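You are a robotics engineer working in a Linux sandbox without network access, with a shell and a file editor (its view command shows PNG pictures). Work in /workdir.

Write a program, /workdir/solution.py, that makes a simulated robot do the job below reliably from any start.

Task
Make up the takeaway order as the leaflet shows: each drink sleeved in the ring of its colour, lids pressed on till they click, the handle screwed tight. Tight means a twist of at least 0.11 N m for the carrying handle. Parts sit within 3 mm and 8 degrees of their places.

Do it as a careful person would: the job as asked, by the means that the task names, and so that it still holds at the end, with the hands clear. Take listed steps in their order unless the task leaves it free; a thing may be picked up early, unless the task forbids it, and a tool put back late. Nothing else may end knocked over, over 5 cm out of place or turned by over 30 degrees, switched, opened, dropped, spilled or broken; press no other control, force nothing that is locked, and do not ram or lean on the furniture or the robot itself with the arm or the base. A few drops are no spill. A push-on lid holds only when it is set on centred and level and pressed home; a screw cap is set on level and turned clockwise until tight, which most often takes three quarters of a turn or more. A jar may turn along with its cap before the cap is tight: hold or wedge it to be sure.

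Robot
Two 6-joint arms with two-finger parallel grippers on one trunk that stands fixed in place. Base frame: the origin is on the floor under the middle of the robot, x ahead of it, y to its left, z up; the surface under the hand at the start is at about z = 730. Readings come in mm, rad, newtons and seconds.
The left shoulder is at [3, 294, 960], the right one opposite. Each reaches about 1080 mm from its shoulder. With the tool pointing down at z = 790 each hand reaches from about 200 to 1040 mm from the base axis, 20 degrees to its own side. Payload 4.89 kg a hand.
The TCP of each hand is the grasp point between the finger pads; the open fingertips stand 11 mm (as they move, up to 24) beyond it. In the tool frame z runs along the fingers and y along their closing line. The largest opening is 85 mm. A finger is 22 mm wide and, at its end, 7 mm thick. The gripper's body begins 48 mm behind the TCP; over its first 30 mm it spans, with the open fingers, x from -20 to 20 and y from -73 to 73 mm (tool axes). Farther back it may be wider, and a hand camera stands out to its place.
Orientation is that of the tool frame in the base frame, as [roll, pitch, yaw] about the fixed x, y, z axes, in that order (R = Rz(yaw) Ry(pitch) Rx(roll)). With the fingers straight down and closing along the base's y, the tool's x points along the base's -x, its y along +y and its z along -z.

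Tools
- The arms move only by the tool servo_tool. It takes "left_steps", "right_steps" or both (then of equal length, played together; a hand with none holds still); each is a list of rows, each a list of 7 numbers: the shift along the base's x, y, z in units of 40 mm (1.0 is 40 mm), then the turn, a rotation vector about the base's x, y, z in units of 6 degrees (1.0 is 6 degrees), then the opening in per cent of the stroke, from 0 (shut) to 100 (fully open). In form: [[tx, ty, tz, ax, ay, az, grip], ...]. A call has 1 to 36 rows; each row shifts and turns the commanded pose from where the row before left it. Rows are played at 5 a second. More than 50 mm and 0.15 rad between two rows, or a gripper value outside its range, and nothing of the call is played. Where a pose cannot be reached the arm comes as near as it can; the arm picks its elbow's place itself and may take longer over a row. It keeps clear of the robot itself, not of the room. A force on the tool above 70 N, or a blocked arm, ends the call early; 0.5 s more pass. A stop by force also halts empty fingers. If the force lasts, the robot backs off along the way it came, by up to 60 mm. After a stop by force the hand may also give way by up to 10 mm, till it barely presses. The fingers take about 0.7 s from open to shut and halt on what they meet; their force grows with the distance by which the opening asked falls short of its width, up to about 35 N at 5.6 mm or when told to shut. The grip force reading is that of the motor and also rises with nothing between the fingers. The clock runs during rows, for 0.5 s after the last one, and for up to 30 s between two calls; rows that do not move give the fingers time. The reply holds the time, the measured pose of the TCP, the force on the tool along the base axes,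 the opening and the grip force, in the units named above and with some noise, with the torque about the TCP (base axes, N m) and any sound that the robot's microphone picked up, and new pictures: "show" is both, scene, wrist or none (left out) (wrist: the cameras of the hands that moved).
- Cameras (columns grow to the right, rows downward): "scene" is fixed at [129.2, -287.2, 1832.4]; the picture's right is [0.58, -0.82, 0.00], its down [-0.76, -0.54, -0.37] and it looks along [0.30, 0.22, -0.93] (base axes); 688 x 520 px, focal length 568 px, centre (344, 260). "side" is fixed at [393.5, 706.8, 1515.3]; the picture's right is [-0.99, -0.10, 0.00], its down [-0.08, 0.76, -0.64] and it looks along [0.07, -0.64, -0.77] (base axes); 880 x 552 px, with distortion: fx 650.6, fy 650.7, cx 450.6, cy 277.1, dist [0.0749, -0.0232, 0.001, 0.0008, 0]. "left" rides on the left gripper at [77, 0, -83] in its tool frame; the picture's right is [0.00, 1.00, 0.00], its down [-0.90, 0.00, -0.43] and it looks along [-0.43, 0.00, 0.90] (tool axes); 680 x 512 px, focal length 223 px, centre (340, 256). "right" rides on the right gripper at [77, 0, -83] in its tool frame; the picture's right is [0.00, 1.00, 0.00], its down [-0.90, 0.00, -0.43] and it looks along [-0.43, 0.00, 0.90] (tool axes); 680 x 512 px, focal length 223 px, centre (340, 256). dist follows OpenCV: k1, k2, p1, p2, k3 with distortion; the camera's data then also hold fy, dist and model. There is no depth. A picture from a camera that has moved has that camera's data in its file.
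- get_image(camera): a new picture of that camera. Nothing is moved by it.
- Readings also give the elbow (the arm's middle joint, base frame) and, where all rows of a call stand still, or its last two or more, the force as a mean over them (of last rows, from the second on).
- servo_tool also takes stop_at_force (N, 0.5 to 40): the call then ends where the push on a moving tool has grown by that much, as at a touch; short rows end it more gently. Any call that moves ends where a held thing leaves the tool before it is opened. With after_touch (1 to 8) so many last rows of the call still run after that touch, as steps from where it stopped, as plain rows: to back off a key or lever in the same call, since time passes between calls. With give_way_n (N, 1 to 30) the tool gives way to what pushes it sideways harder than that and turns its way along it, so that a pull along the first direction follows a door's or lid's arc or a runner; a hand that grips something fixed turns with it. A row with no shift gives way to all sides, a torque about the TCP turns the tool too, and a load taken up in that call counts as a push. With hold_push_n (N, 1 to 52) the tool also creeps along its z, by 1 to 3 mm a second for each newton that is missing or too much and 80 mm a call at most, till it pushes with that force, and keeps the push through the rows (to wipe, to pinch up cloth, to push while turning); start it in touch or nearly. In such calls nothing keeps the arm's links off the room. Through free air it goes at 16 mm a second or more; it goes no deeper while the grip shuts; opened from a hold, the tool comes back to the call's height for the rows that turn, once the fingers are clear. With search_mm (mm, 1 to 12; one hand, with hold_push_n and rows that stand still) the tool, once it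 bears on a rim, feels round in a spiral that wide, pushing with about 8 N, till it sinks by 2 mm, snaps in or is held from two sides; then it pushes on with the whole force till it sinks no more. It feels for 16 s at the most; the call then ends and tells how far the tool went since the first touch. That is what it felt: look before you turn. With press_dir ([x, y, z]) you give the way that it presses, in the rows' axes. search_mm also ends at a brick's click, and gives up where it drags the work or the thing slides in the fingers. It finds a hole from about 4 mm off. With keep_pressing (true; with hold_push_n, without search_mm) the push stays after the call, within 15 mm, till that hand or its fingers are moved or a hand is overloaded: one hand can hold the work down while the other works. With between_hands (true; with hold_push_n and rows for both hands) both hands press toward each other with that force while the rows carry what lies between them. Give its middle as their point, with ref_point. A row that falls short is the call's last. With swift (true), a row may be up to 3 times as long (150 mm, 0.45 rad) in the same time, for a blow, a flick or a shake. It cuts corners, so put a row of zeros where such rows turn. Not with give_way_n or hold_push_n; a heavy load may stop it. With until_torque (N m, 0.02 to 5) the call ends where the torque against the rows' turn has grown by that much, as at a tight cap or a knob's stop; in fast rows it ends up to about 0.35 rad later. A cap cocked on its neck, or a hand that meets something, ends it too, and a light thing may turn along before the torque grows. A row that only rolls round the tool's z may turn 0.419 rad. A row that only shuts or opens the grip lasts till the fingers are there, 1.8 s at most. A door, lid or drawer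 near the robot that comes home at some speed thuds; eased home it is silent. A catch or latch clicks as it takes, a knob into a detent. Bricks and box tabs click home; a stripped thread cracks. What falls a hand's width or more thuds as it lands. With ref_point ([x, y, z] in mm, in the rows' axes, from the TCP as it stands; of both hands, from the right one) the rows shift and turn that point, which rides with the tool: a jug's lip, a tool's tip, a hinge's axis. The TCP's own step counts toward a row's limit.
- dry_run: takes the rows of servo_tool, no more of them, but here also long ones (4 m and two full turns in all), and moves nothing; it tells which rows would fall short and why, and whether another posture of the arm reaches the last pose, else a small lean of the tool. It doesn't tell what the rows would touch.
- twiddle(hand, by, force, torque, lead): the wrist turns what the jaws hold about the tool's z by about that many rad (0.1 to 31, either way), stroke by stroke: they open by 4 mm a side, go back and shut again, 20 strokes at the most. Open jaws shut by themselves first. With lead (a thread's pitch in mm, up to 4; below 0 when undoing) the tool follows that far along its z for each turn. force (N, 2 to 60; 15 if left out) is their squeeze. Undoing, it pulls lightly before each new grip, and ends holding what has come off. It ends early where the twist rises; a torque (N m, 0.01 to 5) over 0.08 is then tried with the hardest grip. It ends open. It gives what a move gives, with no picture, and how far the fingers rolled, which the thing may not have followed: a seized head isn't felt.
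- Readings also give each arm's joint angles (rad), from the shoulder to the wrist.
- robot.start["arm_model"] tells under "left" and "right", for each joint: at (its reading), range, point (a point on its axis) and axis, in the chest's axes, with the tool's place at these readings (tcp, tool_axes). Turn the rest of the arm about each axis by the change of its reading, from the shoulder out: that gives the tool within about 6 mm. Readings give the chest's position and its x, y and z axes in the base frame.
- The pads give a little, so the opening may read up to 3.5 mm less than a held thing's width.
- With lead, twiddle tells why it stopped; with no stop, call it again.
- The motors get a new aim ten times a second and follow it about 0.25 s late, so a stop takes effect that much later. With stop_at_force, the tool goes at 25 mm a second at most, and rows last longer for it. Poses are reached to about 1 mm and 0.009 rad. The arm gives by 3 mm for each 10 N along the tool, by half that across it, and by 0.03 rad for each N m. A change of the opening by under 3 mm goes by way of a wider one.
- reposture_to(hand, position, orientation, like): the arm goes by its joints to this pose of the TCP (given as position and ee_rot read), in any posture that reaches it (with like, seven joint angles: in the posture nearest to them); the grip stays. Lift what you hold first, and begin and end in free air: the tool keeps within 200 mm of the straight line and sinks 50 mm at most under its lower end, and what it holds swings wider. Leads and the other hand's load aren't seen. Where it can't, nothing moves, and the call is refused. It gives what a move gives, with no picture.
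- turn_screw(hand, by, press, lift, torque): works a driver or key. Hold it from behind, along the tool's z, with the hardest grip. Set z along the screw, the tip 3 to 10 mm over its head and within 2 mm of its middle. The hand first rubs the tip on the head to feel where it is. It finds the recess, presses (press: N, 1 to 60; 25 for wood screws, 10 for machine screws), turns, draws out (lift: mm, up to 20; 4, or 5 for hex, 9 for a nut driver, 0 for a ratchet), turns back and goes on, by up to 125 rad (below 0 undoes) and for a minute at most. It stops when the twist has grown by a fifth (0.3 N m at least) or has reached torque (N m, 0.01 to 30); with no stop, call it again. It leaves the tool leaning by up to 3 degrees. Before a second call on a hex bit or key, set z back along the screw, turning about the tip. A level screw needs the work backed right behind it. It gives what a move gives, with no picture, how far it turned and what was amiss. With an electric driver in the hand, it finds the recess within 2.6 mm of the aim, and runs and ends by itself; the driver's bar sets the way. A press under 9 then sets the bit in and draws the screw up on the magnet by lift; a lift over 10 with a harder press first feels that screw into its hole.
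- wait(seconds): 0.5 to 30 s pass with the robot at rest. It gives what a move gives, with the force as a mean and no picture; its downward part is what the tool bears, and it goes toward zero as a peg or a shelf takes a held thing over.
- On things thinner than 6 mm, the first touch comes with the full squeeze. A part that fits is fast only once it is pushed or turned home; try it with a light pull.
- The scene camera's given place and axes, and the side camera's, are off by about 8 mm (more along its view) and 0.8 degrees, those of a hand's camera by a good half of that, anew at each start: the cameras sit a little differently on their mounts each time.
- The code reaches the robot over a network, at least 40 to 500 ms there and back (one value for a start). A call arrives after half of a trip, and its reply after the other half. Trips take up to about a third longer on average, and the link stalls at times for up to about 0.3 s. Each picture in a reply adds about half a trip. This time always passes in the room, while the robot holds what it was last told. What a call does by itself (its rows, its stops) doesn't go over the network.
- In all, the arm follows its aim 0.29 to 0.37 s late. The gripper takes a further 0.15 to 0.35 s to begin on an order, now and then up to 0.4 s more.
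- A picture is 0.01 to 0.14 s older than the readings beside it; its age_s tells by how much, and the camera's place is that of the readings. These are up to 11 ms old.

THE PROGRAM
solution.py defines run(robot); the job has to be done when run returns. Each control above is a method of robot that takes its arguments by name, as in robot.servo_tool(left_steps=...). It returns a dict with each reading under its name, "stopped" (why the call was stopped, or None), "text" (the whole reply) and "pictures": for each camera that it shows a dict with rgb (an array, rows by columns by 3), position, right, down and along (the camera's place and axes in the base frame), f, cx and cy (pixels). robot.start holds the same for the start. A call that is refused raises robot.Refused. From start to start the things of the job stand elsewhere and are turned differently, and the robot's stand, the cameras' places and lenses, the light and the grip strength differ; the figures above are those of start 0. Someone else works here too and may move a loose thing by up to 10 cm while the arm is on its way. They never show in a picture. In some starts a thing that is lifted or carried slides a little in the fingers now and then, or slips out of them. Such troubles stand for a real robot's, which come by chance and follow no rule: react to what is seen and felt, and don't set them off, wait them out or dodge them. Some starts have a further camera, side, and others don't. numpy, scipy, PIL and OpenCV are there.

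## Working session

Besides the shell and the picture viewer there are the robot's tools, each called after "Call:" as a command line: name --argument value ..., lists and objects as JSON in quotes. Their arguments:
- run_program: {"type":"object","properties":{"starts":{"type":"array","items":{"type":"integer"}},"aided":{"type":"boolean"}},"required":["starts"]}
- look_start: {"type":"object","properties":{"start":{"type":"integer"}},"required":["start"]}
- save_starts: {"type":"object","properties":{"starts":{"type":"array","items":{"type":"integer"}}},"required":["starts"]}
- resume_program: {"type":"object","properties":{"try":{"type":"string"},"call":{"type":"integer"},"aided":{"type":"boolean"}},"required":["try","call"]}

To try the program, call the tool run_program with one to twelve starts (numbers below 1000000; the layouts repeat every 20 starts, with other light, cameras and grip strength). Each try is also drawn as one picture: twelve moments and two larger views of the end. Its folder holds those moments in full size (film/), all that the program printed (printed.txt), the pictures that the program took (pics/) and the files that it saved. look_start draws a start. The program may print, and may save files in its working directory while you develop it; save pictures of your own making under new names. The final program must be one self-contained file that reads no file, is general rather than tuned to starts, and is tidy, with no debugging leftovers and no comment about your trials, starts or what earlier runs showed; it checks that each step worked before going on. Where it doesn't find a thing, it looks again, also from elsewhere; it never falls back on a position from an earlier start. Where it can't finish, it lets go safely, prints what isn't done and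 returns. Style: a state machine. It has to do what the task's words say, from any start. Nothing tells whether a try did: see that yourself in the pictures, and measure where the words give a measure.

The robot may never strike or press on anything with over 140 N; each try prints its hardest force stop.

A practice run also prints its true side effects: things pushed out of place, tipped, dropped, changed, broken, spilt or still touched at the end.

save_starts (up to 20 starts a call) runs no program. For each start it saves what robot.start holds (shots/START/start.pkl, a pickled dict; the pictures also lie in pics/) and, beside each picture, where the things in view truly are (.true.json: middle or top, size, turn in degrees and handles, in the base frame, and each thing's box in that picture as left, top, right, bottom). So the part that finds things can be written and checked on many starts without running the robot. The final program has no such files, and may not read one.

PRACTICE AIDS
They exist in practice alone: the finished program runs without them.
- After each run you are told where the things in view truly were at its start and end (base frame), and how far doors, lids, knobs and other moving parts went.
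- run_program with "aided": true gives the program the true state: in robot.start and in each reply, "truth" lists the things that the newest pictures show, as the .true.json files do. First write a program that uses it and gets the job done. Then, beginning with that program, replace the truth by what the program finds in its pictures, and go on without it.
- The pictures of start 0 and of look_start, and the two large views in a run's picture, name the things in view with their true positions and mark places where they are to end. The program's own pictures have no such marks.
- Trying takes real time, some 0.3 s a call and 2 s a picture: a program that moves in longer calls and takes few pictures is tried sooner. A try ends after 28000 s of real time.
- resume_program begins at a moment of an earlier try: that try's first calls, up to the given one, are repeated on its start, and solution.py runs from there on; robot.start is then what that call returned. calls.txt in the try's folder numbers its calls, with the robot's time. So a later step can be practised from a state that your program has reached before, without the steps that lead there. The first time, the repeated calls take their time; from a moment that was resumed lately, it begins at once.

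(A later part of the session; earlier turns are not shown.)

```bash
cd /workdir; ls; wc -l src/*.py; ls runs | tail -20; cat w/mk.sh
```

```text
pics
runs
shots
solution.py
src
start0
w
  234 src/10_model.py
  321 src/20_vision.py
  171 src/30_arm.py
  202 src/40_scene.py
  108 src/50_plan.py
  358 src/60_job.py
 1394 total
006_start23
006_start24
006_start25
006_start26
006_start27
006_start28
006_start29
007_start0
008_start0
009_start0
010_start0
011_start40
011_start42
011_start52
012_start61
012_start63
012_start69
012_start70
012_start71
012_start78
cd /workdir; cat src/[0-9]*.py w/dbg.py "$@" > solution.py; python3 -c "import ast;ast.parse(open('solution.py').read())"
```

```bash
cd /workdir; cat src/10_model.py src/20_vision.py
```

```text
"""Make up the takeaway order in the leaflet's order: biscuits, cream pots, handle, sleeves, cups, lids.

Lengths are in mm, angles in degrees and forces in N.  Things are found by fitting their outlines to the edges in the
hand cameras' pictures; the cameras are first calibrated on the carrier.  The class Job is the state machine.
"""
import itertools
import math
from typing import NamedTuple, Optional

import cv2
import numpy as np
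from scipy.optimize import least_squares, linear_sum_assignment
from scipy.spatial.transform import Rotation

# ---------------------------------------------------------------------------------------------------------------------
# Shapes
# ---------------------------------------------------------------------------------------------------------------------

TABLE = 730.0
AREA = (230.0, 1130.0, -750.0, 750.0)
UP = np.array([0.0, 0.0, 1.0])

# Round things are stacks of cone frustums (lower radius, lower z, upper radius, upper z) ...
FRUSTUMS = {
    "pot": [(13.0, 0.0, 15.8, 23.0), (18.0, 23.7, 18.0, 24.1)],
    "handle": [(16.5, 0.5, 16.5, 15.0), (6.5, 15.0, 6.5, 110.0), (16.6, 110.0, 16.6, 127.5)],
    "sleeve": [(25.1, 0.0, 29.0, 34.0)],
    "cup": [(21.2, 0.5, 26.1, 41.3), (26.1, 41.3, 29.5, 65.7)],
    "lid": [(31.6, 0.0, 31.5, 6.3), (26.6, 6.8, 25.3, 16.0)],
}
# ... whose tops show further circles (radius, z, +1 if brighter inside and -1 if darker).
MARKS = {"pot": [(14.4, 24.0, -1), (12.9, 24.0, 1)], "sleeve": [(26.5, 34.0, -1)], "cup": [(27.8, 65.5, -1)]}
BISCUIT = (8.0, 25.0, 52.0)
RACK_FLOOR = 5.0
LEAFLET = (420.0, 148.0, 258.0)  # width, lean, height
LEAFLET_PLAN = (-50.5, -152.5, 11.0, 71.0)  # left, right, bottom and top of its dark picture from above

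PLATE = (299.7, 199.7, 6.0)
RINGS = {"green": (52.0, -48.0), "blue": (-52.0, -48.0), "orange": (52.0, 48.0), "red": (-52.0, 48.0)}
HUES = {"green": 130.0, "blue": 215.0, "orange": 28.0, "red": 0.0}
RING_OUTER, RING_INNER, RING_LEDGE, RING_TOP = 32.1, 28.3, 15.0, 25.0
WELLS = [(122.0, -32.0), (122.0, 32.0), (-122.0, -32.0), (-122.0, 32.0)]
WELL_TOP = 15.0
SLOTS = [(0.0, 70.0), (0.0, -70.0)]
SLOT_TOP = 21.0
STUD_SEAT, STUD_TOP = 12.0, 24.0

CAMERA_PLACE = np.array([77.0, 0.0, -84.0])
CAMERA_AXES = np.array([[0.0, 1.0, 0.0], [-0.9033, 0.0, -0.429], [-0.429, 0.0, 0.9033]]).T


def turn(axis, degrees):
    return Rotation.from_euler(axis, degrees, degrees=True).as_matrix()


def wrap(degrees, period=360.0):
    return (degrees + period / 2) % period - period / 2


def bearing(vector):
    return math.degrees(math.atan2(vector[1], vector[0]))


def flat_distance(a, b):
    return math.hypot(a[0] - b[0], a[1] - b[1])


def fingertip(opening):
    """How far the fingertips stand beyond the TCP; they swing on links as the gripper shuts."""
    return math.sqrt(57.15 ** 2 - (opening / 2 - 6.0) ** 2) - 33.0


def gripper_boxes(opening):
    """The gripper as boxes (x0, x1, y0, y1, z0, z1) in the tool frame; the first eight are the fingers."""
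    half, tip = opening / 2, fingertip(opening)
    finger = [(-11, 11, half, half + 7, tip - 38, tip), (-9, 9, half + 7, half + 14, tip - 40, tip - 6),
              (-19, 19, half - 2, half + 34, tip - 58, tip - 40), (-20, 20, 0.5 * half + 4, 73, -85, -48)]
    mirrored = [(x0, x1, -y1, -y0, z0, z1) for x0, x1, y0, y1, z0, z1 in finger]
    body = [(-20, 20, -40, 40, -85, -48), (-40, 40, -40, 40, -240, -82), (-56, 102, -18, 18, -120, -72)]
    return np.array(finger + mirrored + body, float)


def circle(radius, z, sign=0, centre=(0.0, 0.0)):
    """Outline rows (point, tangent, contrast sign) of a level circle."""
    angle = np.linspace(0, 2 * np.pi, int(24 + 1.5 * radius), endpoint=False)
    c, s, one = np.cos(angle), np.sin(angle), np.ones_like(angle)
    return np.c_[centre[0] + radius * c, centre[1] + radius * s, z * one, -s, c, 0 * one, sign * one]


def line(a, b, sign=0, spacing=3.0):
    """Outline rows of a straight edge."""
    a, along = np.array(a, float), np.subtract(b, a).astype(float)
    length = np.linalg.norm(along)
    count = int(length / spacing)
    points = a + np.outer((np.arange(count) + 0.5) / max(count, 1), along)
    return np.c_[points, np.tile([*along / length, sign], (count, 1))]


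def behind(points, eye, discs, least_rise=0.1):
    """Which points the level discs (x, y, z, radius) hide from the eye."""
    if len(discs) == 0:
        return np.zeros(len(points), bool)
    rise = discs[:, 2] - points[:, 2:3]
    share = rise / (eye[2] - points[:, 2:3])
    dx = points[:, 0:1] + share * (eye[0] - points[:, 0:1]) - discs[:, 0]
    dy = points[:, 1:2] + share * (eye[1] - points[:, 1:2]) - discs[:, 1]
    return ((rise > least_rise) & (share < 1) & (dx * dx + dy * dy < discs[:, 3] ** 2)).any(axis=1)


def slices(frustums):
    """Level discs that fill a stack of frustums."""
    return np.array([(0.0, 0.0, z0 + t * (z1 - z0), r0 + t * (r1 - r0)) for r0, z0, r1, z1 in frustums
                     for t in np.linspace(0, 1, 2 + int((z1 - z0) / 10))]).reshape(-1, 4)


def round_outline(kind, eye):
    rows = [circle(*mark) for mark in MARKS.get(kind, [])]
    stack = FRUSTUMS[kind]
    for index, (r0, z0, r1, z1) in enumerate(stack):
        horizon = r0 + (r1 - r0) * (eye[2] - z0) / (z1 - z0)
        foot = circle(r0, z0)
        piece = [circle(r1, z1), foot[foot[:, :2] @ eye[:2] > horizon * r0]]
        if math.hypot(*eye[:2]) > abs(horizon):
            for side in (-1, 1):
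                angle = math.atan2(eye[1], eye[0]) + side * math.acos(horizon / math.hypot(*eye[:2]))
                c, s = math.cos(angle), math.sin(angle)
                piece.append(line((r0 * c, r0 * s, z0), (r1 * c, r1 * s, z1)))
        piece = np.vstack(piece)
        rows.append(piece[~behind(piece[:, :3] - 0.2 * UP, eye, slices(stack[index + 1:]))])
    rows = np.vstack(rows)
    if kind == "handle":  # It has no crisp edges inside its silhouette.
        rows = rows[~behind(rows[:, :3], eye, slices(stack) - [0, 0, 0, 0.3], -np.inf)]
    return rows


def biscuit_outline(eye):
    """The silhouette and the visible short edges, which get more points as they alone tell much when seen edge-on."""
    half = np.array(BISCUIT) / 2
    middle, axes, rows = half[2] * UP, np.diag(half), []
    for k, si, sj in itertools.product(range(3), (-1, 1), (-1, 1)):
        i, j = (k + 1) % 3, (k + 2) % 3
        faces = int(si * (eye - middle)[i] > half[i]) + int(sj * (eye - middle)[j] > half[j])
        if faces == 1 or (faces == 2 and k == 0):
            corner = middle + si * axes[i] + sj * axes[j]
            rows.append(line(corner - 0.85 * axes[k], corner + 0.85 * axes[k], spacing=1.5 if k else 0.6))
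    return np.vstack(rows)


def carrier_outline(eye):
    rows = []
    for quarter in range(4):
        out, along = turn("z", 90 * quarter).T[:2]
        reach, span = PLATE[quarter % 2] / 2, PLATE[1 - quarter % 2] / 2 - 25
        middle = out * reach + UP * (0.0 if eye @ out > reach else PLATE[2])
        rows.append(line(middle - along * span, middle + along * span, -1, 4.0))
    for centre in RINGS.values():
        rows += [circle(RING_OUTER, RING_TOP, 1, centre), circle(RING_INNER, RING_TOP, -1, centre)]
    return np.vstack(rows)


def leaflet_outline():
    half, (left, right, bottom, top) = LEAFLET[0] / 2, LEAFLET_PLAN
    rim = [(half, 150.0), (half, 1.0), (-half, 1.0), (-half, 150.0)]
    plan = [(left, top), (left, bottom), (right, bottom), (right, top), (left, top)]
    paths = [[(z * LEAFLET[1] / LEAFLET[2], y, z) for y, z in path] for path in (rim, plan)]
    return np.vstack([line(a, b, spacing=6.0) for path in paths for a, b in zip(path, path[1:])])


class Thing:
    """A thing of a known kind; its frame has the origin in the middle of its foot."""

    def __init__(self, kind, place, axes=np.eye(3)):
        self.kind = kind
        self.place = np.array(place, float)
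        self.axes = np.array(axes, float)
        self.colour = None
        self.support = 0.0

    @property
    def yaw(self):
        return bearing(self.axes[:, 0])

    @property
    def tilt(self):
        return math.degrees(math.acos(min(1.0, self.axes[2, 2])))

    @property
    def height(self):
        return BISCUIT[2] if self.kind == "biscuit" else FRUSTUMS[self.kind][-1][3]

    @property
    def radius(self):
        return 14.0 if self.kind == "biscuit" else max(max(f[0], f[2]) for f in FRUSTUMS[self.kind])

    def to_base(self, points):
        return np.asarray(points, float) @ self.axes.T + self.place

    def to_own(self, points):
        return (np.asarray(points, float) - self.place) @ self.axes

    def at(self, place, axes=None):
        """The same thing in another pose."""
        other = Thing(self.kind, place, self.axes if axes is None else axes)
        other.colour = self.colour
        return other

    def into(self, frame):
        """The same thing, given in the frame of something that has a place and axes."""
        return self.at((self.place - frame.place) @ frame.axes, frame.axes.T @ self.axes)

    def out_of(self, frame):
        """The reverse of into."""
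        return self.at(frame.place + frame.axes @ self.place, frame.axes @ self.axes)

    def outline(self, eye):
        """Points, tangents and contrast signs of the edges that show from the eye, in the thing's own frame."""
        eye = self.to_own(eye)
        if self.kind == "biscuit":
            rows = biscuit_outline(eye)
            rows = rows[self.to_base(rows[:, :3])[:, 2] > TABLE + SLOT_TOP + 4.0]
        elif self.kind == "carrier":
            rows = carrier_outline(eye)
        elif self.kind == "leaflet":
            rows = leaflet_outline()
        else:
            rows = round_outline(self.kind, eye)
        return rows[:, :3], rows[:, 3:6], rows[:, 6]

    def discs(self):
        """Level discs in the base frame that stand for the thing where it hides others."""
        discs = slices(FRUSTUMS.get(self.kind, [(12.0, 0.0, 12.0, BISCUIT[2])]))
        return np.c_[self.to_base(discs[:, :3]), discs[:, 3] + 1.0]


# ---------------------------------------------------------------------------------------------------------------------
# Seeing
# ---------------------------------------------------------------------------------------------------------------------

FAINT_EDGE = 0.02
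# The level circles (radius, z) by which round things are looked for.
TELLTALES = {"pot": [(17.5, 24.0)], "handle": [(17.0, 8.0), (17.0, 124.0)], "sleeve": [(27.5, 34.0)],
             "cup": [(28.8, 65.6)], "lid": [(31.5, 6.5)]}
FLAT = np.eye(6)[[0, 1]]
FLAT_AND_YAW = np.eye(6)[[0, 1, 5]]


def sample(image, pixels):
    pixels = np.ascontiguousarray(pixels, np.float32)
    if pixels.ndim == 2:
        return sample(image, pixels[None])[0]
    return cv2.remap(image, pixels, None, cv2.INTER_LINEAR)


def gradients(image):
    return cv2.Sobel(image, cv2.CV_32F, 1, 0, scale=0.125), cv2.Sobel(image, cv2.CV_32F, 0, 1, scale=0.125)


class View:
    """A hand camera's picture.  The mount is the camera's error (shift and turn), shared by all its views."""

    def __init__(self, picture, mount, opening):
        self.rgb = np.ascontiguousarray(picture["rgb"], np.uint8)
        self.mount = mount
        self.focal = float(picture["f"])
        self.centre = np.array([picture["cx"], picture["cy"]], float) - 0.5
        self.given_place = np.array(picture["position"], float)
        self.given_axes = np.array([picture["right"], picture["down"], picture["along"]], float).T
        self.tones = cv2.GaussianBlur(self.rgb.astype(np.float32) + 0.6 * float(self.rgb.mean()), (0, 0), 0.6)
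        self.clear = np.zeros(self.rgb.shape[:2], np.uint8)
        self.clear[3:-3, 3:-3] = 1
        for box in gripper_boxes(opening)[:9]:
            corners = np.array(list(itertools.product(*(box.reshape(3, 2) + [-1.0, 1.0]))))
            eye, axes = self.mounted(CAMERA_PLACE, CAMERA_AXES, mount)
            cv2.fillConvexPoly(self.clear, cv2.convexHull(self.pixels((corners - eye) @ axes).astype(np.int32)), 0)

    @staticmethod
    def mounted(place, axes, mount):
        return place + axes @ mount[:3], axes @ cv2.Rodrigues(np.radians(mount[3:]))[0]

    @property
    def eye(self):
        return self.given_place + self.given_axes @ self.mount[:3]

    def pixels(self, local):
        return np.clip(local[..., :2] / np.maximum(local[..., 2:], 1e-3) * self.focal + self.centre, -9999, 9999)

    def project(self, points, mount=None):
        eye, axes = self.mounted(self.given_place, self.given_axes, self.mount if mount is None else mount)
        return self.pixels((points - eye) @ axes)

    def sees(self, points):
        return sample(self.clear, self.project(points)) > 0

    def colours(self, points):
        """Hue (degrees), saturation and value where the points show."""
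        rgb = sample(self.rgb, self.project(points))
        hsv = cv2.cvtColor(rgb.reshape(-1, 1, 3).astype(np.float32) / 255, cv2.COLOR_RGB2HSV)
        return np.moveaxis(hsv.reshape(rgb.shape), -1, 0)


class Probe:
    """The edge strength that one view shows across each visible point of a thing's outline."""

    STEP = 0.5

    def __init__(self, view, thing, span, screens):
        own, tangents, signs = thing.outline(view.eye)
        points = thing.to_base(own)
        keep = view.sees(points) & ~behind(points, view.eye, screens)
        self.view, self.own, self.share = view, own[keep], keep.mean()
        if self.share < 0.15:
            return
        points, signs = points[keep], signs[keep, None]
        self.pixels = view.project(points)
        along = view.project(points + 0.1 * tangents[keep] @ thing.axes.T) - self.pixels
        along /= np.linalg.norm(along, axis=1, keepdims=True) + 1e-9
        self.normals = along[:, ::-1] * [1, -1]
        depth = np.median((points - view.eye) @ view.given_axes[:, 2])
        count = int((3.0 + 1.5 * span * view.focal / depth) / self.STEP)
        self.offsets = np.arange(-count, count + 1) * self.STEP
        spots = self.pixels[:, None] + self.offsets[:, None] * self.normals[:, None]
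        across, lengthwise = (sample(view.tones, spots + 0.6 * d[:, None]) - sample(view.tones, spots - 0.6 * d[:, None])
                              for d in (self.normals, along))
        energy = (across ** 2).sum(axis=2) - 2.0 * (lengthwise ** 2).sum(axis=2)
        self.strength = np.sqrt(np.maximum(energy, 0.0)) * (signs * across.sum(axis=2) >= 0)
        self.strength *= sample(view.clear, spots) / sample(view.tones, spots).mean(axis=(1, 2))[:, None]

    def travel(self, thing, mount=None):
        """How far, in pixels along the normals, the outline moves if the thing takes another pose."""
        return ((self.view.project(thing.to_base(self.own), mount) - self.pixels) * self.normals).sum(axis=1)

    def votes(self, travels):
        """The edge evidence for each column of travels."""
        nearby = cv2.dilate(self.strength, np.ones((1, 7), np.uint8))
        evidence = cv2.GaussianBlur(self.strength ** 2 / (nearby + 3 * FAINT_EDGE) ** 2, (5, 1), 0)
        index = np.clip(np.rint((travels - self.offsets[0]) / self.STEP).astype(int), 0, len(self.offsets) - 1)
        return np.take_along_axis(evidence, index, axis=1).sum(axis=0)

    def edges(self):
        """For each point, the offset of the nearest clear edge and a weight, which is 0 where there is none."""
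        before, here, after = self.strength[:, :-2], self.strength[:, 1:-1], self.strength[:, 2:]
        peak = (here >= before) & (here > after) & (here > FAINT_EDGE)
        offsets = self.offsets[1:-1] + self.STEP * 0.5 * (after - before) / np.maximum(2 * here - before - after, 1e-9)
        offsets = np.where(peak, offsets, 9.0)
        weights = peak * here / (here + 3 * FAINT_EDGE)
        best = np.argmax(weights * np.exp(-offsets ** 2 / 4.0), axis=1)[:, None]
        return np.take_along_axis(offsets, best, 1)[:, 0], np.take_along_axis(weights, best, 1)[:, 0]


def probes_of(thing, views, span=0.0, screens=()):
    probes = [Probe(view, thing, span, screens) for view in views]
    return [probe for probe in probes if probe.share >= 0.15]


def screens_of(things):
    return np.vstack([np.zeros((0, 4))] + [thing.discs() for thing in things])


def nearest(views, place, count):
    """The views that look at a place from nearest."""
    return sorted(views, key=lambda view: flat_distance(view.eye + 190 * view.given_axes[:, 2], place))[:count]


def nudged(thing, twist):
    """The thing shifted by twist[:3] and turned by twist[3:], both in the base's axes."""
    return thing.at(thing.place + twist[:3], cv2.Rodrigues(np.radians(twist[3:]))[0] @ thing.axes)


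def fit(thing, views, span=0.0, freedom=None, others=()):
    """The pose within about span of the given one that best explains the views' edges.

    The rows of freedom are the twists by which the pose may change; the first two are searched.  The result's support
    is the share of its visible outline that lies on edges.
    """
    if freedom is None:
        freedom = FLAT if thing.kind in FRUSTUMS else FLAT_AND_YAW
    screens = screens_of(others)

    def slopes(probe):
        return np.array([probe.travel(nudged(thing, 0.1 * twist)) / 0.1 for twist in freedom]).T

    if span:
        steps = np.linspace(-span, span, 2 * min(15, int(span / 0.4)) + 1)
        shifts = np.array(list(itertools.product(steps, steps)))
        votes = np.zeros(len(shifts))
        for probe in probes_of(thing, views, span, screens):
            votes += probe.votes(slopes(probe)[:, :2] @ shifts.T)
        if votes.any():
            thing = nudged(thing, shifts[np.argmax(votes)] @ freedom[:2])
        if span > 6:
            return fit(thing, views, span / 4, freedom, others)
    for tolerance in (1.5, 1.0, 0.7, 0.5, None):
        probes = probes_of(thing, views, screens=screens)
        if not probes:
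            return thing.at(thing.place)
        offsets, weights = np.hstack([probe.edges() for probe in probes])
        if tolerance is None:
            thing.support = float(np.mean((np.abs(offsets) < 1.0) * np.minimum(1.0, 2 * weights)))
            return thing
        jacobian = np.vstack([slopes(probe) for probe in probes])
        weighted = jacobian.T * weights / (1 + (offsets / tolerance) ** 2)
        step = np.linalg.solve(weighted @ jacobian + 0.05 * np.eye(len(freedom)), weighted @ offsets)
        thing = nudged(thing, step @ freedom)


def calibrate(carrier, views):
    """Set the mount that the views share so that they agree on the carrier, and return the carrier."""
    mount = views[0].mount
    sighted = [fit(fit(carrier, [view], 14.0), [view], 3.0, np.eye(6)) for view in views]
    for tolerance in (1.0, 1.0, 1.0, 0.7, 0.7, 0.5, 0.4, 0.3, 0.3):
        probes = [probe for view, seen in zip(views, sighted) for probe in probes_of(seen, [view])]
        edges = [probe.edges() for probe in probes]

        def misfit(values):
            moved = nudged(carrier, values[6:] @ FLAT_AND_YAW)
            gaps = [(probe.travel(moved, values[:6]) - offsets) * weights
                    for probe, (offsets, weights) in zip(probes, edges)]
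            return np.concatenate(gaps + [values[:3] / 20, values[3:6] / 2])

        loss = "soft_l1" if tolerance == 1.0 else "cauchy"
        values = least_squares(misfit, np.r_[mount, 0, 0, 0], loss=loss, f_scale=tolerance).x
        mount[:] = values[:6]
        carrier = nudged(carrier, values[6:] @ FLAT_AND_YAW)
        sighted = [carrier] * len(views)
    return fit(carrier, views)


def level_grid(area, z, pitch):
    x, y = np.meshgrid(np.arange(area[0], area[1], pitch), np.arange(area[2], area[3], pitch))
    return np.dstack([x, y, np.full_like(x, z)])


def overlay(views, grid, measure):
    """The mean of measure(view) over the views that see each point of the grid; near views count for more."""
    total, weight = 0.0, 0.02
    for view in views:
        share = view.sees(grid) * np.minimum(1.0, (400.0 / np.linalg.norm(grid - view.eye, axis=-1)) ** 4)
        total, weight = total + measure(view) * share, weight + share
    return (total / weight).astype(np.float32)


def summits(score, grid, count, least):
    """The grid points of the highest local maxima."""
    rows, columns = np.nonzero((score >= cv2.dilate(score, np.ones((15, 15), np.uint8))) & (score > least))
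    best = np.argsort(-score[rows, columns])[:count]
    return grid[rows[best], columns[best]]


def ring_kernel(radius, width):
    """A ring that sums to 1, and the direction of each of its cells."""
    size = int(radius + 3 * width)
    y, x = np.mgrid[-size:size + 1, -size:size + 1]
    ring = np.exp(-0.5 * ((np.hypot(x, y) - radius) / width) ** 2)
    return ring / ring.sum(), np.arctan2(y, x)


def likeness(view, points, hue, spread):
    """How strongly the points show a hue."""
    hues, saturation, _ = view.colours(points)
    return np.exp(-0.5 * (wrap(hues - hue) / spread) ** 2) * np.clip(3 * saturation - 0.6, 0, 1)


def ring_colours(view, points):
    return np.array([likeness(view, points, hue, 12.0 if hue < 60 else 30.0) for hue in HUES.values()])


def band_colours(cup, views, others):
    """How strongly the band round a cup shows each of the rings' colours."""
    points = cup.to_base(np.vstack([circle(26.1 + 0.14 * (z - 41.3), z)[:, :3] for z in (45, 49, 53, 57, 61)]))
    outward = (points - cup.place) * [1, 1, 0] / cup.radius
    total = np.full(len(HUES), 1e-6)
    for view in views:
        sight = view.eye - points
        facing = (outward * sight).sum(axis=1) / np.linalg.norm(sight, axis=1)
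        shown = (facing > 0.35) & view.sees(points) & ~behind(points, view.eye, screens_of(others))
        total += ring_colours(view, points) @ shown
    return dict(zip(HUES, total / total.sum()))


def find_carrier(views):
    """The carrier, from the pattern of its coloured rings."""
    pitch = 4.0
    grid = level_grid(AREA, TABLE + RING_TOP, pitch)
    ring = ring_kernel(28 / pitch, 1.2)[0]
    maps = []
    for tint in overlay(views, grid, lambda view: ring_colours(view, grid)):
        maps.append(np.sqrt(np.maximum(cv2.filter2D(tint, -1, ring) - cv2.blur(tint, (5, 5)), 0)))
    best = (-1.0, None)
    for yaw in range(0, 360, 3):
        axes, score = turn("z", yaw), 0
        for tint, centre in zip(maps, RINGS.values()):
            shift = np.c_[np.eye(2), -axes[:2, :2] @ centre / pitch]
            score = score + cv2.warpAffine(tint, shift, tint.shape[::-1])
        if score.max() > best[0]:
            best = (score.max(), Thing("carrier", grid.reshape(-1, 3)[score.argmax()] - RING_TOP * UP, axes))
    tries = [fit(nudged(best[1], yaw * np.eye(6)[5]), views, 12.0) for yaw in (-3, 0, 3)]
    return max(tries, key=lambda carrier: carrier.support)


def edge_field(views, grid):
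    """The direction of the edges that the views agree on in a level plane, as cosine and sine of twice the angle."""
    def field(view):
        gx, gy = gradients(np.log1p(sample(view.tones, view.project(grid))))
        xx, yy, xy = (gx * gx).sum(axis=2), (gy * gy).sum(axis=2), (gx * gy).sum(axis=2)
        return np.array([xx - yy, 2 * xy]) / (cv2.dilate(xx + yy, np.ones((3, 3), np.uint8)) + FAINT_EDGE ** 2)

    return overlay(views, grid, field)


def find_leaflet(views):
    """The leaflet, from the edges of its foot, its sides and its dark picture."""
    pitch = 4.0
    left, right, bottom, top = LEAFLET_PLAN
    levels = (0.0, bottom, (bottom + top) / 2, top, 120.0)
    fields = [[cv2.GaussianBlur(part, (0, 0), 1.0) for part in edge_field(views, level_grid(AREA, TABLE + z, pitch))]
              for z in levels]
    grid = level_grid(AREA, TABLE, pitch)
    marks = [(0, y, 0.0) for y in np.linspace(-0.45, 0.45, 5) * LEAFLET[0]]
    marks += [(k, side * LEAFLET[0] / 2, 90.0) for k in (2, 3, 4) for side in (-1, 1)]
    marks += [(k, y, 0.0) for k in (1, 3) for y in np.linspace(left, right, 5)[1:-1]]
    marks += [(2, left, 90.0), (2, right, 90.0)]
    guesses = []
    for yaw in np.arange(-45, 45.1, 1.5):
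        axes, score = turn("z", yaw), 0
        for k, y, facing in marks:
            double = math.radians(2 * (yaw + facing))
            agreement = np.maximum(fields[k][0] * math.cos(double) + fields[k][1] * math.sin(double), 0)
            shift = np.c_[np.eye(2), -axes[:2, :2] @ (levels[k] * LEAFLET[1] / LEAFLET[2], y) / pitch]
            score = score + cv2.warpAffine(np.sqrt(agreement), shift, agreement.shape[::-1])
        guesses.append((score.max(), Thing("leaflet", grid.reshape(-1, 3)[score.argmax()], axes)))
    guesses.sort(key=lambda guess: -guess[0])
    return max((fit(guess, views, 8.0) for _, guess in guesses[:3]), key=lambda leaflet: leaflet.support)


def guesses_for(kind, views, area, count):
    """Poses on the table at which a thing of this kind may stand."""
    pitch = 2.0
    if kind == "biscuit":
        score = 1.0
        for z in (32.0, 42.0, 52.0):
            grid = level_grid(area, TABLE + z, pitch)
            score = np.minimum(score, overlay(views, grid, lambda view: likeness(view, grid, 5.0, 12.0)))
        spots = summits(cv2.GaussianBlur(score, (0, 0), 2.5), grid, count, 0.1)
        return [[Thing(kind, (x, y, TABLE + RACK_FLOOR), turn("z", yaw)) for yaw in range(0, 180, 20)]
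                for x, y, _ in spots]
    score = 1.0
    for radius, z in TELLTALES[kind]:
        grid = level_grid(area, TABLE + z, pitch)
        cosine, sine = edge_field(views, grid)
        ring, angle = ring_kernel(radius / pitch, 0.7)
        match = cv2.filter2D(cosine, -1, ring * np.cos(2 * angle)) + cv2.filter2D(sine, -1, ring * np.sin(2 * angle))
        score = score * np.maximum(match, 0) ** (1 / len(TELLTALES[kind]))
    return [[Thing(kind, (x, y, TABLE))] for x, y, _ in summits(score, grid, count, 0.08)]
```

```bash
cd /workdir; cat src/30_arm.py src/40_scene.py src/50_plan.py
```

```text
# ---------------------------------------------------------------------------------------------------------------------
# Moving
# ---------------------------------------------------------------------------------------------------------------------

STROKE = 85.0
FINGERS_DOWN = np.diag([-1.0, 1.0, -1.0])
ROWS_PER_CALL = 36
BRISK, STEADY, GENTLE = 45.0, 30.0, 12.0  # mm a row


class Trouble(Exception):
    """A step did not go as planned."""


class Pose(NamedTuple):
    """A pose of the TCP.

    At yaw 0 the camera is on the robot's side of the fingers.  At pitch 0 the fingers point down; with more they point
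    away from the camera's side.
    """

    place: np.ndarray
    yaw: float = 0.0
    pitch: float = 0.0

    @property
    def axes(self):
        return turn("z", self.yaw) @ turn("y", -self.pitch) @ FINGERS_DOWN

    def shifted(self, shift):
        return self._replace(place=self.place + shift)

    def at_height(self, z):
        return self.shifted((z - self.place[2]) * UP)


class Arm:
    """One arm with its gripper and its camera."""

    def __init__(self, robot, name):
        self.robot, self.name = robot, name
        self.side = 1 if name == "left" else -1
        self.mount = np.zeros(6)
        self.heard = ""
        self.read(robot.start)
        self.grip = STROKE
        model = robot.start["arm_model"][name]
        joints = np.array(model["point"] + [model["tcp"]], float) + robot.start["chest position"]
        hinges = np.array(model["axis"], float)
        self.root = joints[0]
        self.offset = abs((joints[5] - joints[0]) @ hinges[1])
        self.length = sum(np.linalg.norm(np.cross(joints[k + 1] - joints[k], hinges[1])) for k in (2, 3))
        self.wrist, self.hand = (abs((joints[7] - joints[5]) @ hinges[k]) for k in (5, 6))

    def read(self, reply):
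        self.reply = reply
        self.place = np.array(reply[f"{self.name}_position"], float)
        self.axes = Rotation.from_euler("xyz", reply[f"{self.name}_ee_rot"]).as_matrix()
        self.opening = float(reply[f"{self.name}_grip_width"])
        self.heard += str(reply.get("heard", ""))

    def heading(self, place):
        """The direction in which the arm points with its hand there; also the middle of the wrist's range of yaw."""
        slant = math.asin(min(1.0, self.offset / flat_distance(place, self.root)))
        return bearing(place - self.root) + self.side * math.degrees(slant)

    def spare_reach(self, pose):
        """How much farther the arm could stretch in a pose."""
        pointing = pose.axes[:, 2]
        wrist = pose.place - self.hand * pointing
        plane = turn("z", self.heading(wrist))
        link = np.cross(pointing, plane[:, 1])
        out, _, up = (wrist - self.wrist * link / np.linalg.norm(link) - self.root) @ plane
        return self.length - math.hypot(out, up)

    @property
    def pose(self):
        heading = self.heading(self.place)
        yaw = heading + wrap(bearing(-self.axes[:, 0]) - heading)
        return Pose(self.place, yaw, -math.degrees(math.asin(self.axes[2, 0])))

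    def row(self, shift=(0, 0, 0), swing=(0, 0, 0)):
        return [*(float(v) / 40 for v in shift), *(float(v) / 6 for v in swing), float(100 * self.grip / STROKE)]

    def rows(self, poses, step=BRISK):
        """Rows that lead from the measured pose through the poses."""
        start, axes, rows = self.pose, self.axes, []
        for goal in poses:
            shift, swing = goal.place - start.place, math.hypot(goal.yaw - start.yaw, goal.pitch - start.pitch)
            count = max(1, math.ceil(np.linalg.norm(shift) / step), math.ceil(swing / 8.0))
            for share in np.arange(1, count + 1) / count:
                following = Pose(*(a + share * (b - a) for a, b in zip(start, goal))).axes
                rows.append(self.row(shift / count, Rotation.from_matrix(following @ axes.T).as_rotvec(degrees=True)))
                axes = following
            start = goal
        return rows

    def play(self, rows, **options):
        return play({self: rows}, **options)

    def follow(self, poses, step=BRISK, **options):
        stopped = self.play(self.rows(poses, step), **options)
        if stopped:
            raise Trouble(stopped)

    def trim(self, pose, point=np.zeros(3), tolerance=0.4):
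        """Correct the arm's own scatter in free air, as it shows at a point of the tool frame."""
        for slack in tolerance + 0.08 * np.arange(8):
            error = pose.place - self.place + (pose.axes - self.axes) @ point
            if math.hypot(*error[:2]) < slack and abs(error[2]) < 1.3:
                return
            self.follow([pose], GENTLE)

    def sink(self, depth, force=3.0):
        """Go straight down by depth at the most, and tell whether the push grew by force on the way."""
        count = min(ROWS_PER_CALL, math.ceil(depth))
        stopped = self.play([self.row(-depth / count * UP)] * count, stop_at_force=force)
        if stopped and "left the tool" in stopped:
            raise Trouble(stopped)
        return stopped is not None

    def twist(self, centre, degrees, step, torque, **options):
        """Turn about the vertical through a point, and tell whether the torque grew by so much on the way."""
        count = max(1, math.ceil(abs(degrees) / step))
        path = [turn("z", angle) @ (self.place - centre) for angle in np.linspace(0.0, degrees, count + 1)]
        rows = [self.row(shift, degrees / count * UP) for shift in np.diff(path, axis=0)]
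        stopped = self.play(rows, until_torque=torque, **options)
        if stopped and "torque" not in stopped:
            raise Trouble(stopped)
        return stopped is not None

    def torque(self):
        """The steady torque on the tool about the vertical."""
        readings = []
        for _ in range(3):
            self.read(self.robot.wait(seconds=0.5))
            readings.append(self.reply[f"{self.name}_moment"][2])
        return float(np.mean(readings))

        self.grip = float(np.clip(opening, 0.0, STROKE))
        self.play([self.row()] * 2)

    def look(self):
        self.play([self.row()], show="wrist")
        pictures = self.reply.get("pictures") or {}
        if self.name not in pictures:
            pictures = self.robot.get_image(camera=self.name)["pictures"]
        return View(pictures[self.name], self.mount, self.opening)


def play(rows, **options):
    """Play each arm's rows until they end or something stops them, and return the reason for a stop."""
    robot = next(iter(rows)).robot
    count = max(map(len, rows.values()))
    rows = {arm: own + [arm.row()] * (count - len(own)) for arm, own in rows.items()}
    for first in range(0, count, ROWS_PER_CALL):
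        steps = {f"{arm.name}_steps": own[first:first + ROWS_PER_CALL] for arm, own in rows.items()}
        try:
            reply = robot.servo_tool(**steps, **options)
        except robot.Refused as refusal:
            raise Trouble(f"a move was refused: {refusal}") from refusal
        for arm in rows:
            arm.read(reply)
        if "out of reach" in reply["text"]:
            raise Trouble("an arm fell short of its aim")
        if reply["stopped"]:
            return reply["stopped"]
    return None


# ---------------------------------------------------------------------------------------------------------------------
# What is on the table
# ---------------------------------------------------------------------------------------------------------------------


class Handling(NamedTuple):
    """How a kind of part is recognised, held and put in."""

    least_support: float  # in the pictures from afar
    width: float  # between the pads
    tip: float  # height of the fingertips above its foot
    entry: float  # height of its foot where it can first touch its berth
    seat: float  # height of its foot at rest in its berth


PARTS = {
    "biscuit": Handling(0.50, 10.0, 30.0, SLOT_TOP, 7.0),
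    "pot": Handling(0.52, 36.0, 14.0, WELL_TOP, 7.0),
    "handle": Handling(0.60, 33.5, 110.0, STUD_TOP, 15.6),
    "sleeve": Handling(0.50, 58.0, 18.0, RING_TOP, RING_LEDGE),
    "cup": Handling(0.42, 58.0, 48.0, 49.0, 7.0),
    "lid": Handling(0.62, 53.0, 7.0, 73.0, 69.0),
}
FASTENED = ("handle", "lid")
CARRIER_SUPPORT = 0.45
CALIBRATED_SUPPORT = 0.72
LEAFLET_SUPPORT = 0.35
CLOSE_SUPPORT = 0.6
PLACE_TOLERANCE, TILT_TOLERANCE = 3.0, 8.0


class Berth:
    """A place on the carrier; part is the thing that sits there, in the carrier's frame."""

    def __init__(self, kind, spot, name, colour=None):
        self.kind, self.spot, self.name, self.colour = kind, np.array([*spot, 0.0]), name, colour
        self.part = None
        self.fastened = False


def leaflet_order():
    berths = [Berth("biscuit", spot, f"biscuit in slot {k}") for k, spot in enumerate(SLOTS, 1)]
    berths += [Berth("pot", spot, f"cream pot in well {k}") for k, spot in enumerate(WELLS, 1)]
    berths += [Berth("handle", (0.0, 0.0), "handle screwed tight")]
    for kind in ("sleeve", "cup", "lid"):
        berths += [Berth(kind, spot, f"{kind} at the {colour} ring", colour if kind == "cup" else None)
                   for colour, spot in RINGS.items()]
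    return berths


def gripper_points(opening):
    """Points that fill the near and far faces of the gripper's boxes."""
    points = []
    for x0, x1, y0, y1, z0, z1 in gripper_boxes(opening):
        xs, ys = (np.linspace(low, high, 2 + int((high - low) / 12)) for low, high in ((x0, x1), (y0, y1)))
        box = np.array(list(itertools.product(xs, ys, (z0, z1))))
        if x1 == y1:  # The wrist is round.
            box[:, :2] *= x1 / np.maximum(x1, np.linalg.norm(box[:, :2], axis=1, keepdims=True))
        points.append(box)
    return np.vstack(points)


def clearances(points, discs):
    """The distance of each point from the nearest disc, taken as solid down to the table; negative inside."""
    aside = np.hypot(points[:, 0:1] - discs[:, 0], points[:, 1:2] - discs[:, 1]) - discs[:, 3]
    above = points[:, 2:3] - discs[:, 2]
    gaps = np.where((aside > 0) & (above > 0), np.hypot(aside, above), np.maximum(aside, above))
    return gaps.min(axis=1, initial=np.inf)


class Scene:
    """Where things are, as last seen."""

    def __init__(self):
        self.carrier = self.leaflet = None
        self.loose = []
        self.seen = []
        self.berths = leaflet_order()

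    def open_berths(self, kind=None):
        return [berth for berth in self.berths if berth.part is None and kind in (None, berth.kind)]

    def seated(self):
        return [berth.part.out_of(self.carrier) for berth in self.berths if berth.part]

    def others(self, part=None):
        return [other for other in self.loose if other is not part] + self.seated()

    def around(self, part):
        """The things that may hide a part: all but those right under it."""
        return [other for other in self.others() if flat_distance(other.place, part.place) > 10.0]

    def settle(self, berth, part):
        berth.part = part.into(self.carrier)
        self.loose = [other for other in self.loose if flat_distance(other.place, part.place) > 10.0]

    def goal(self, berth):
        """The berth's part as it will sit; a cup is centred on its sleeve and a lid on its cup."""
        below = [other.part.place for other in self.berths if other.part and np.array_equal(other.spot, berth.spot)]
        x, y, _ = below[-1] if below else berth.spot
        return Thing(berth.kind, (x, y, PARTS[berth.kind].seat)).out_of(self.carrier)

    def on_open_table(self, place):
        x, y, _ = self.leaflet.to_own(place)
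        on_carrier = (np.abs(self.carrier.to_own(place)[:2]) < np.array(PLATE[:2]) / 2).all()
        return not on_carrier and not (x > 0 and abs(y) < LEAFLET[0] / 2)

    def sight(self, berth, views):
        """The part that the views show in a berth."""
        freedom = FLAT_AND_YAW if berth.kind == "biscuit" else np.eye(6)[:5]
        goal = self.goal(berth)
        if berth.kind == "handle":
            goal.place[2] = TABLE + STUD_SEAT
        return fit(goal, views, 4.0, freedom, self.around(goal))

    def sits(self, berth, part, slack=0.0):
        """Whether a part that was seen is in its berth, or no more than slack above it."""
        own = part.into(self.carrier)
        seat = STUD_SEAT if berth.kind == "handle" else PARTS[berth.kind].seat
        return (part.support >= CLOSE_SUPPORT and flat_distance(own.place, berth.spot) < PLACE_TOLERANCE
                and abs(own.place[2] - seat) < PLACE_TOLERANCE + slack
                and max(own.tilt, abs(own.yaw)) < TILT_TOLERANCE)

    def track_carrier(self, views, screen=None, search=False):
        """Update the carrier's pose, and tell whether the views show it."""
        others = self.others() + ([screen] if screen else [])
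        carrier = fit(find_carrier(views) if search else self.carrier, views, 6.0, others=others)
        if carrier.support >= CARRIER_SUPPORT:
            self.carrier = carrier
        return self.carrier is carrier

    def take_stock(self, views):
        """Find the parts that are not yet in the carrier."""
        found = []
        for kind, handling in PARTS.items():
            wanted = len(self.open_berths(kind))
            for guesses in guesses_for(kind, views, AREA, wanted + 10) if wanted else []:
                if self.on_open_table(guesses[0].place):
                    near = nearest(views, guesses[0].place, 6)
                    part = max((fit(guess, near, 4.0) for guess in guesses), key=lambda thing: thing.support)
                    if part.support >= handling.least_support:
                        found.append(part)
        self.loose = []
        for part in sorted(found, key=lambda thing: PARTS[thing.kind].least_support - thing.support):
            apart = all(flat_distance(part.place, other.place) > 0.8 * (part.radius + other.radius)
                        for other in self.loose)
            if apart and len(self.stock(part.kind)) < len(self.open_berths(part.kind)):
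                self.loose.append(part)
        self.seen += self.loose
        for berth in self.open_berths(self.open_berths()[0].kind) if self.open_berths() else []:
            if len(self.stock(berth.kind)) < len(self.open_berths(berth.kind)):
                part = self.sight(berth, nearest(views, self.carrier.place, 6))
                if part.support >= CLOSE_SUPPORT:
                    self.loose.append(part)
        cups, colours = self.stock("cup"), [berth.colour for berth in self.open_berths("cup")]
        if cups:
            bands = [band_colours(cup, nearest(views, cup.place, 6), self.others(cup)) for cup in cups]
            match = [[band[colour] for colour in colours] for band in bands]
            for row, column in zip(*linear_sum_assignment(match, maximize=True)):
                cups[row].colour = colours[column]

    def stock(self, kind):
        return [part for part in self.loose if part.kind == kind]

    def missing(self):
        return [kind for kind in PARTS if len(self.stock(kind)) < len(self.open_berths(kind))]

    def replace(self, old, new):
        """Note that a loose part has moved, gone (new is None) or come (old is None)."""
        self.loose = [part for part in self.loose + [new] if part is not old and part is not None]

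    def obstacles(self, apart_from=None):
        """Discs for all that the hand must keep off; the room behind the leaflet counts as solid."""
        half, lean, height = LEAFLET[0] / 2, LEAFLET[1], LEAFLET[2]
        slope = [(x + 12.0, y, height * min(1.0, x / lean))
                 for x in np.arange(0.0, 2 * lean, 14.0) for y in np.linspace(6.0 - half, half - 6.0, 24)]
        rings = [(*spot, RING_TOP) for spot in RINGS.values()]
        return np.vstack([np.c_[self.leaflet.to_base(slope), np.full(len(slope), 12.0)],
                          np.c_[self.carrier.to_base(rings), np.full(len(rings), RING_OUTER)]]
                         + [other.discs() for other in self.others(apart_from)])

    def skyline(self, carried=None):
        """The height at which all but the leaflet is passed safely, leaving out the kind that is to be carried."""
        tops = [part.place[2] + part.height for part in self.others() if part.kind != carried]
        return 20.0 + max(tops, default=TABLE + RING_TOP)

    def before_leaflet(self, pose):
        """The pose, drawn back if it is level with the leaflet or behind it."""
        return pose.shifted(-max(0.0, self.leaflet.to_own(pose.place)[0] + 30.0) * self.leaflet.axes[:, 0])

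    def free_spots(self, apart_from=None):
        """Spots on the table, which is known to lie between the things seen on it, and the room around each."""
        corners = np.array([thing.place[:2] for thing in self.seen + [self.carrier]], np.float32)
        hull = cv2.convexHull(corners)
        spots = np.array([spot for spot in level_grid(AREA, TABLE, 15.0).reshape(-1, 3)
                          if cv2.pointPolygonTest(hull, (float(spot[0]), float(spot[1])), False) >= 0])
        racks = [(*thing.place, 45.0) for thing in self.seen if thing.kind == "biscuit"]
        room = clearances(spots - 100 * UP, np.vstack([self.obstacles(apart_from)] + racks))
        beside_carrier = (np.abs(self.carrier.to_own(spots)[:, :2]) - np.array(PLATE[:2]) / 2).max(axis=1)
        return spots, np.minimum(room, beside_carrier)


# ---------------------------------------------------------------------------------------------------------------------
# Planning
# ---------------------------------------------------------------------------------------------------------------------

APPROACH_GAP, RELEASE_GAP, SQUEEZE = 18.0, 8.0, 7.0  # openings, as against a part's width
LEAST_REACH = 8.0
AMPLE_ROOM = 14.0
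YAW_RANGE = 150.0


class Move(NamedTuple):
    """One part's journey in one hand: to its berth, or to a stopover on the table from where it can be taken there."""

    arm: Arm
    part: Thing
    berth: Berth
    stopover: Optional[Thing] = None


def gripped(kind, pitch=0.0):
    """A part in the tool frame, as it is held when it is taken standing with the hand pitched."""
    part, handling = Thing(kind, np.zeros(3), turn("z", 90.0)), PARTS[kind]
    overlap = (part.height - handling.tip) / 2
    pose = Pose((handling.tip + overlap) * UP, 0.0, pitch)
    return part.into(pose.shifted((overlap - fingertip(handling.width)) * pose.axes[:, 2]))


def holding(held, foot, yaw):
    """The pose in which a part, given in the tool frame, stands upright with its foot there."""
    pose = Pose(foot, yaw, math.degrees(math.atan2(-held.axes[0, 2], -held.axes[2, 2])))
    return pose.shifted(-pose.axes @ held.place)


def cruising(pose, held, skyline):
    """The pose, raised so that the fingers and what they hold pass over everything."""
    hang = fingertip(0.0) if held is None else held.place[2]
    return pose.at_height(skyline + hang)


def spare_reach(scene, arm, kind, foot):
    """The arm's spare reach as it holds a part upright over a place."""
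    held = gripped(kind)
    pose = holding(held, foot, 0.0)
    return arm.spare_reach(cruising(pose, held, scene.skyline(kind)))


def best_pose(scene, arm, held, target, gap):
    """The pose that holds a part as the target stands and leaves the hand most room, or None if none is in reach."""
    heading = arm.heading(target.place)
    if target.kind == "biscuit":
        swings = [wrap(target.yaw + side - heading) for side in (-90.0, 90.0)]
    else:
        swings = np.arange(-YAW_RANGE, YAW_RANGE + 1, 5.0)
    discs = scene.obstacles(apart_from=target)
    distances = np.linalg.norm(discs[:, :2] - target.place[:2], axis=1)
    discs = discs[(distances > 10.0) & (distances < 200.0)]
    points = gripper_points(PARTS[target.kind].width + gap)
    rated = []
    for swing in swings:
        pose = holding(held, target.place, heading + swing)
        reach = arm.spare_reach(cruising(pose, held, scene.skyline(target.kind)))
        if abs(swing) <= YAW_RANGE and reach >= LEAST_REACH - 4.0:
            room = clearances(points @ pose.axes.T + pose.place, discs).min()
            rated.append((min(room, AMPLE_ROOM) + 0.1 * min(room, 3 * AMPLE_ROOM) - abs(swing) / 60, pose))
    return max(rated, key=lambda entry: entry[0])[1] if rated else None


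def best_grasp(scene, arm, part):
    """The pose in which to take a part; the hand is pitched only as far as its reach demands."""
    for pitch in np.arange(0.0, 31.0, 5.0):
        pose = best_pose(scene, arm, gripped(part.kind, pitch), part, APPROACH_GAP)
        if pose:
            return pose
    raise Trouble(f"a {part.kind} is out of reach")


def resting_place(scene, arms, part):
    """The part as it could stand nearby, where all these arms can hold it; a biscuit needs its rack."""
    if part.kind == "biscuit":
        for place in reversed([thing for thing in scene.seen if thing.kind == "biscuit"]):
            if all(flat_distance(place.place, other.place) > 30.0 for other in scene.others()):
                return place
    spots, rooms = scene.free_spots(apart_from=part)
    scores = np.minimum(rooms, 70.0) - 0.03 * np.linalg.norm(spots - part.place, axis=1)
    for index in np.argsort(-scores):
        reach = min(spare_reach(scene, arm, part.kind, spots[index]) for arm in arms)
        if rooms[index] > part.radius + 8.0 and reach >= 2 * LEAST_REACH:
            return part.at(spots[index], np.eye(3))
    raise Trouble("there is no free spot on the table")


def next_move(scene, arms, last_arm):
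    """A move for the leaflet's first unfinished step."""
    kind = scene.open_berths()[0].kind
    parts, berths = scene.stock(kind), scene.open_berths(kind)
    to_part = np.array([[spare_reach(scene, arm, kind, part.place) for part in parts] for arm in arms])
    to_berth = np.array([[spare_reach(scene, arm, kind, scene.goal(berth).place) for berth in berths] for arm in arms])
    to_both = np.minimum(to_part[:, :, None], to_berth[:, None, :])
    costs = np.array([[flat_distance(part.place, scene.goal(berth).place) + 1e6 * (part.colour != berth.colour)
                       for berth in berths] for part in parts]) + 1e3 * (to_both.max(axis=0) < LEAST_REACH)
    pairs = list(zip(*linear_sum_assignment(costs)))
    p, b = min(pairs, key=lambda pair: costs[pair] + 300.0 * (arms[to_both[:, pair[0], pair[1]].argmax()] is not last_arm))
    if to_both[:, p, b].max() >= LEAST_REACH:
        return Move(arms[to_both[:, p, b].argmax()], parts[p], berths[b])
    first, second = arms[to_part[:, p].argmax()], arms[to_berth[:, b].argmax()]
    return Move(first, parts[p], berths[b], resting_place(scene, (first, second), parts[p]))
```

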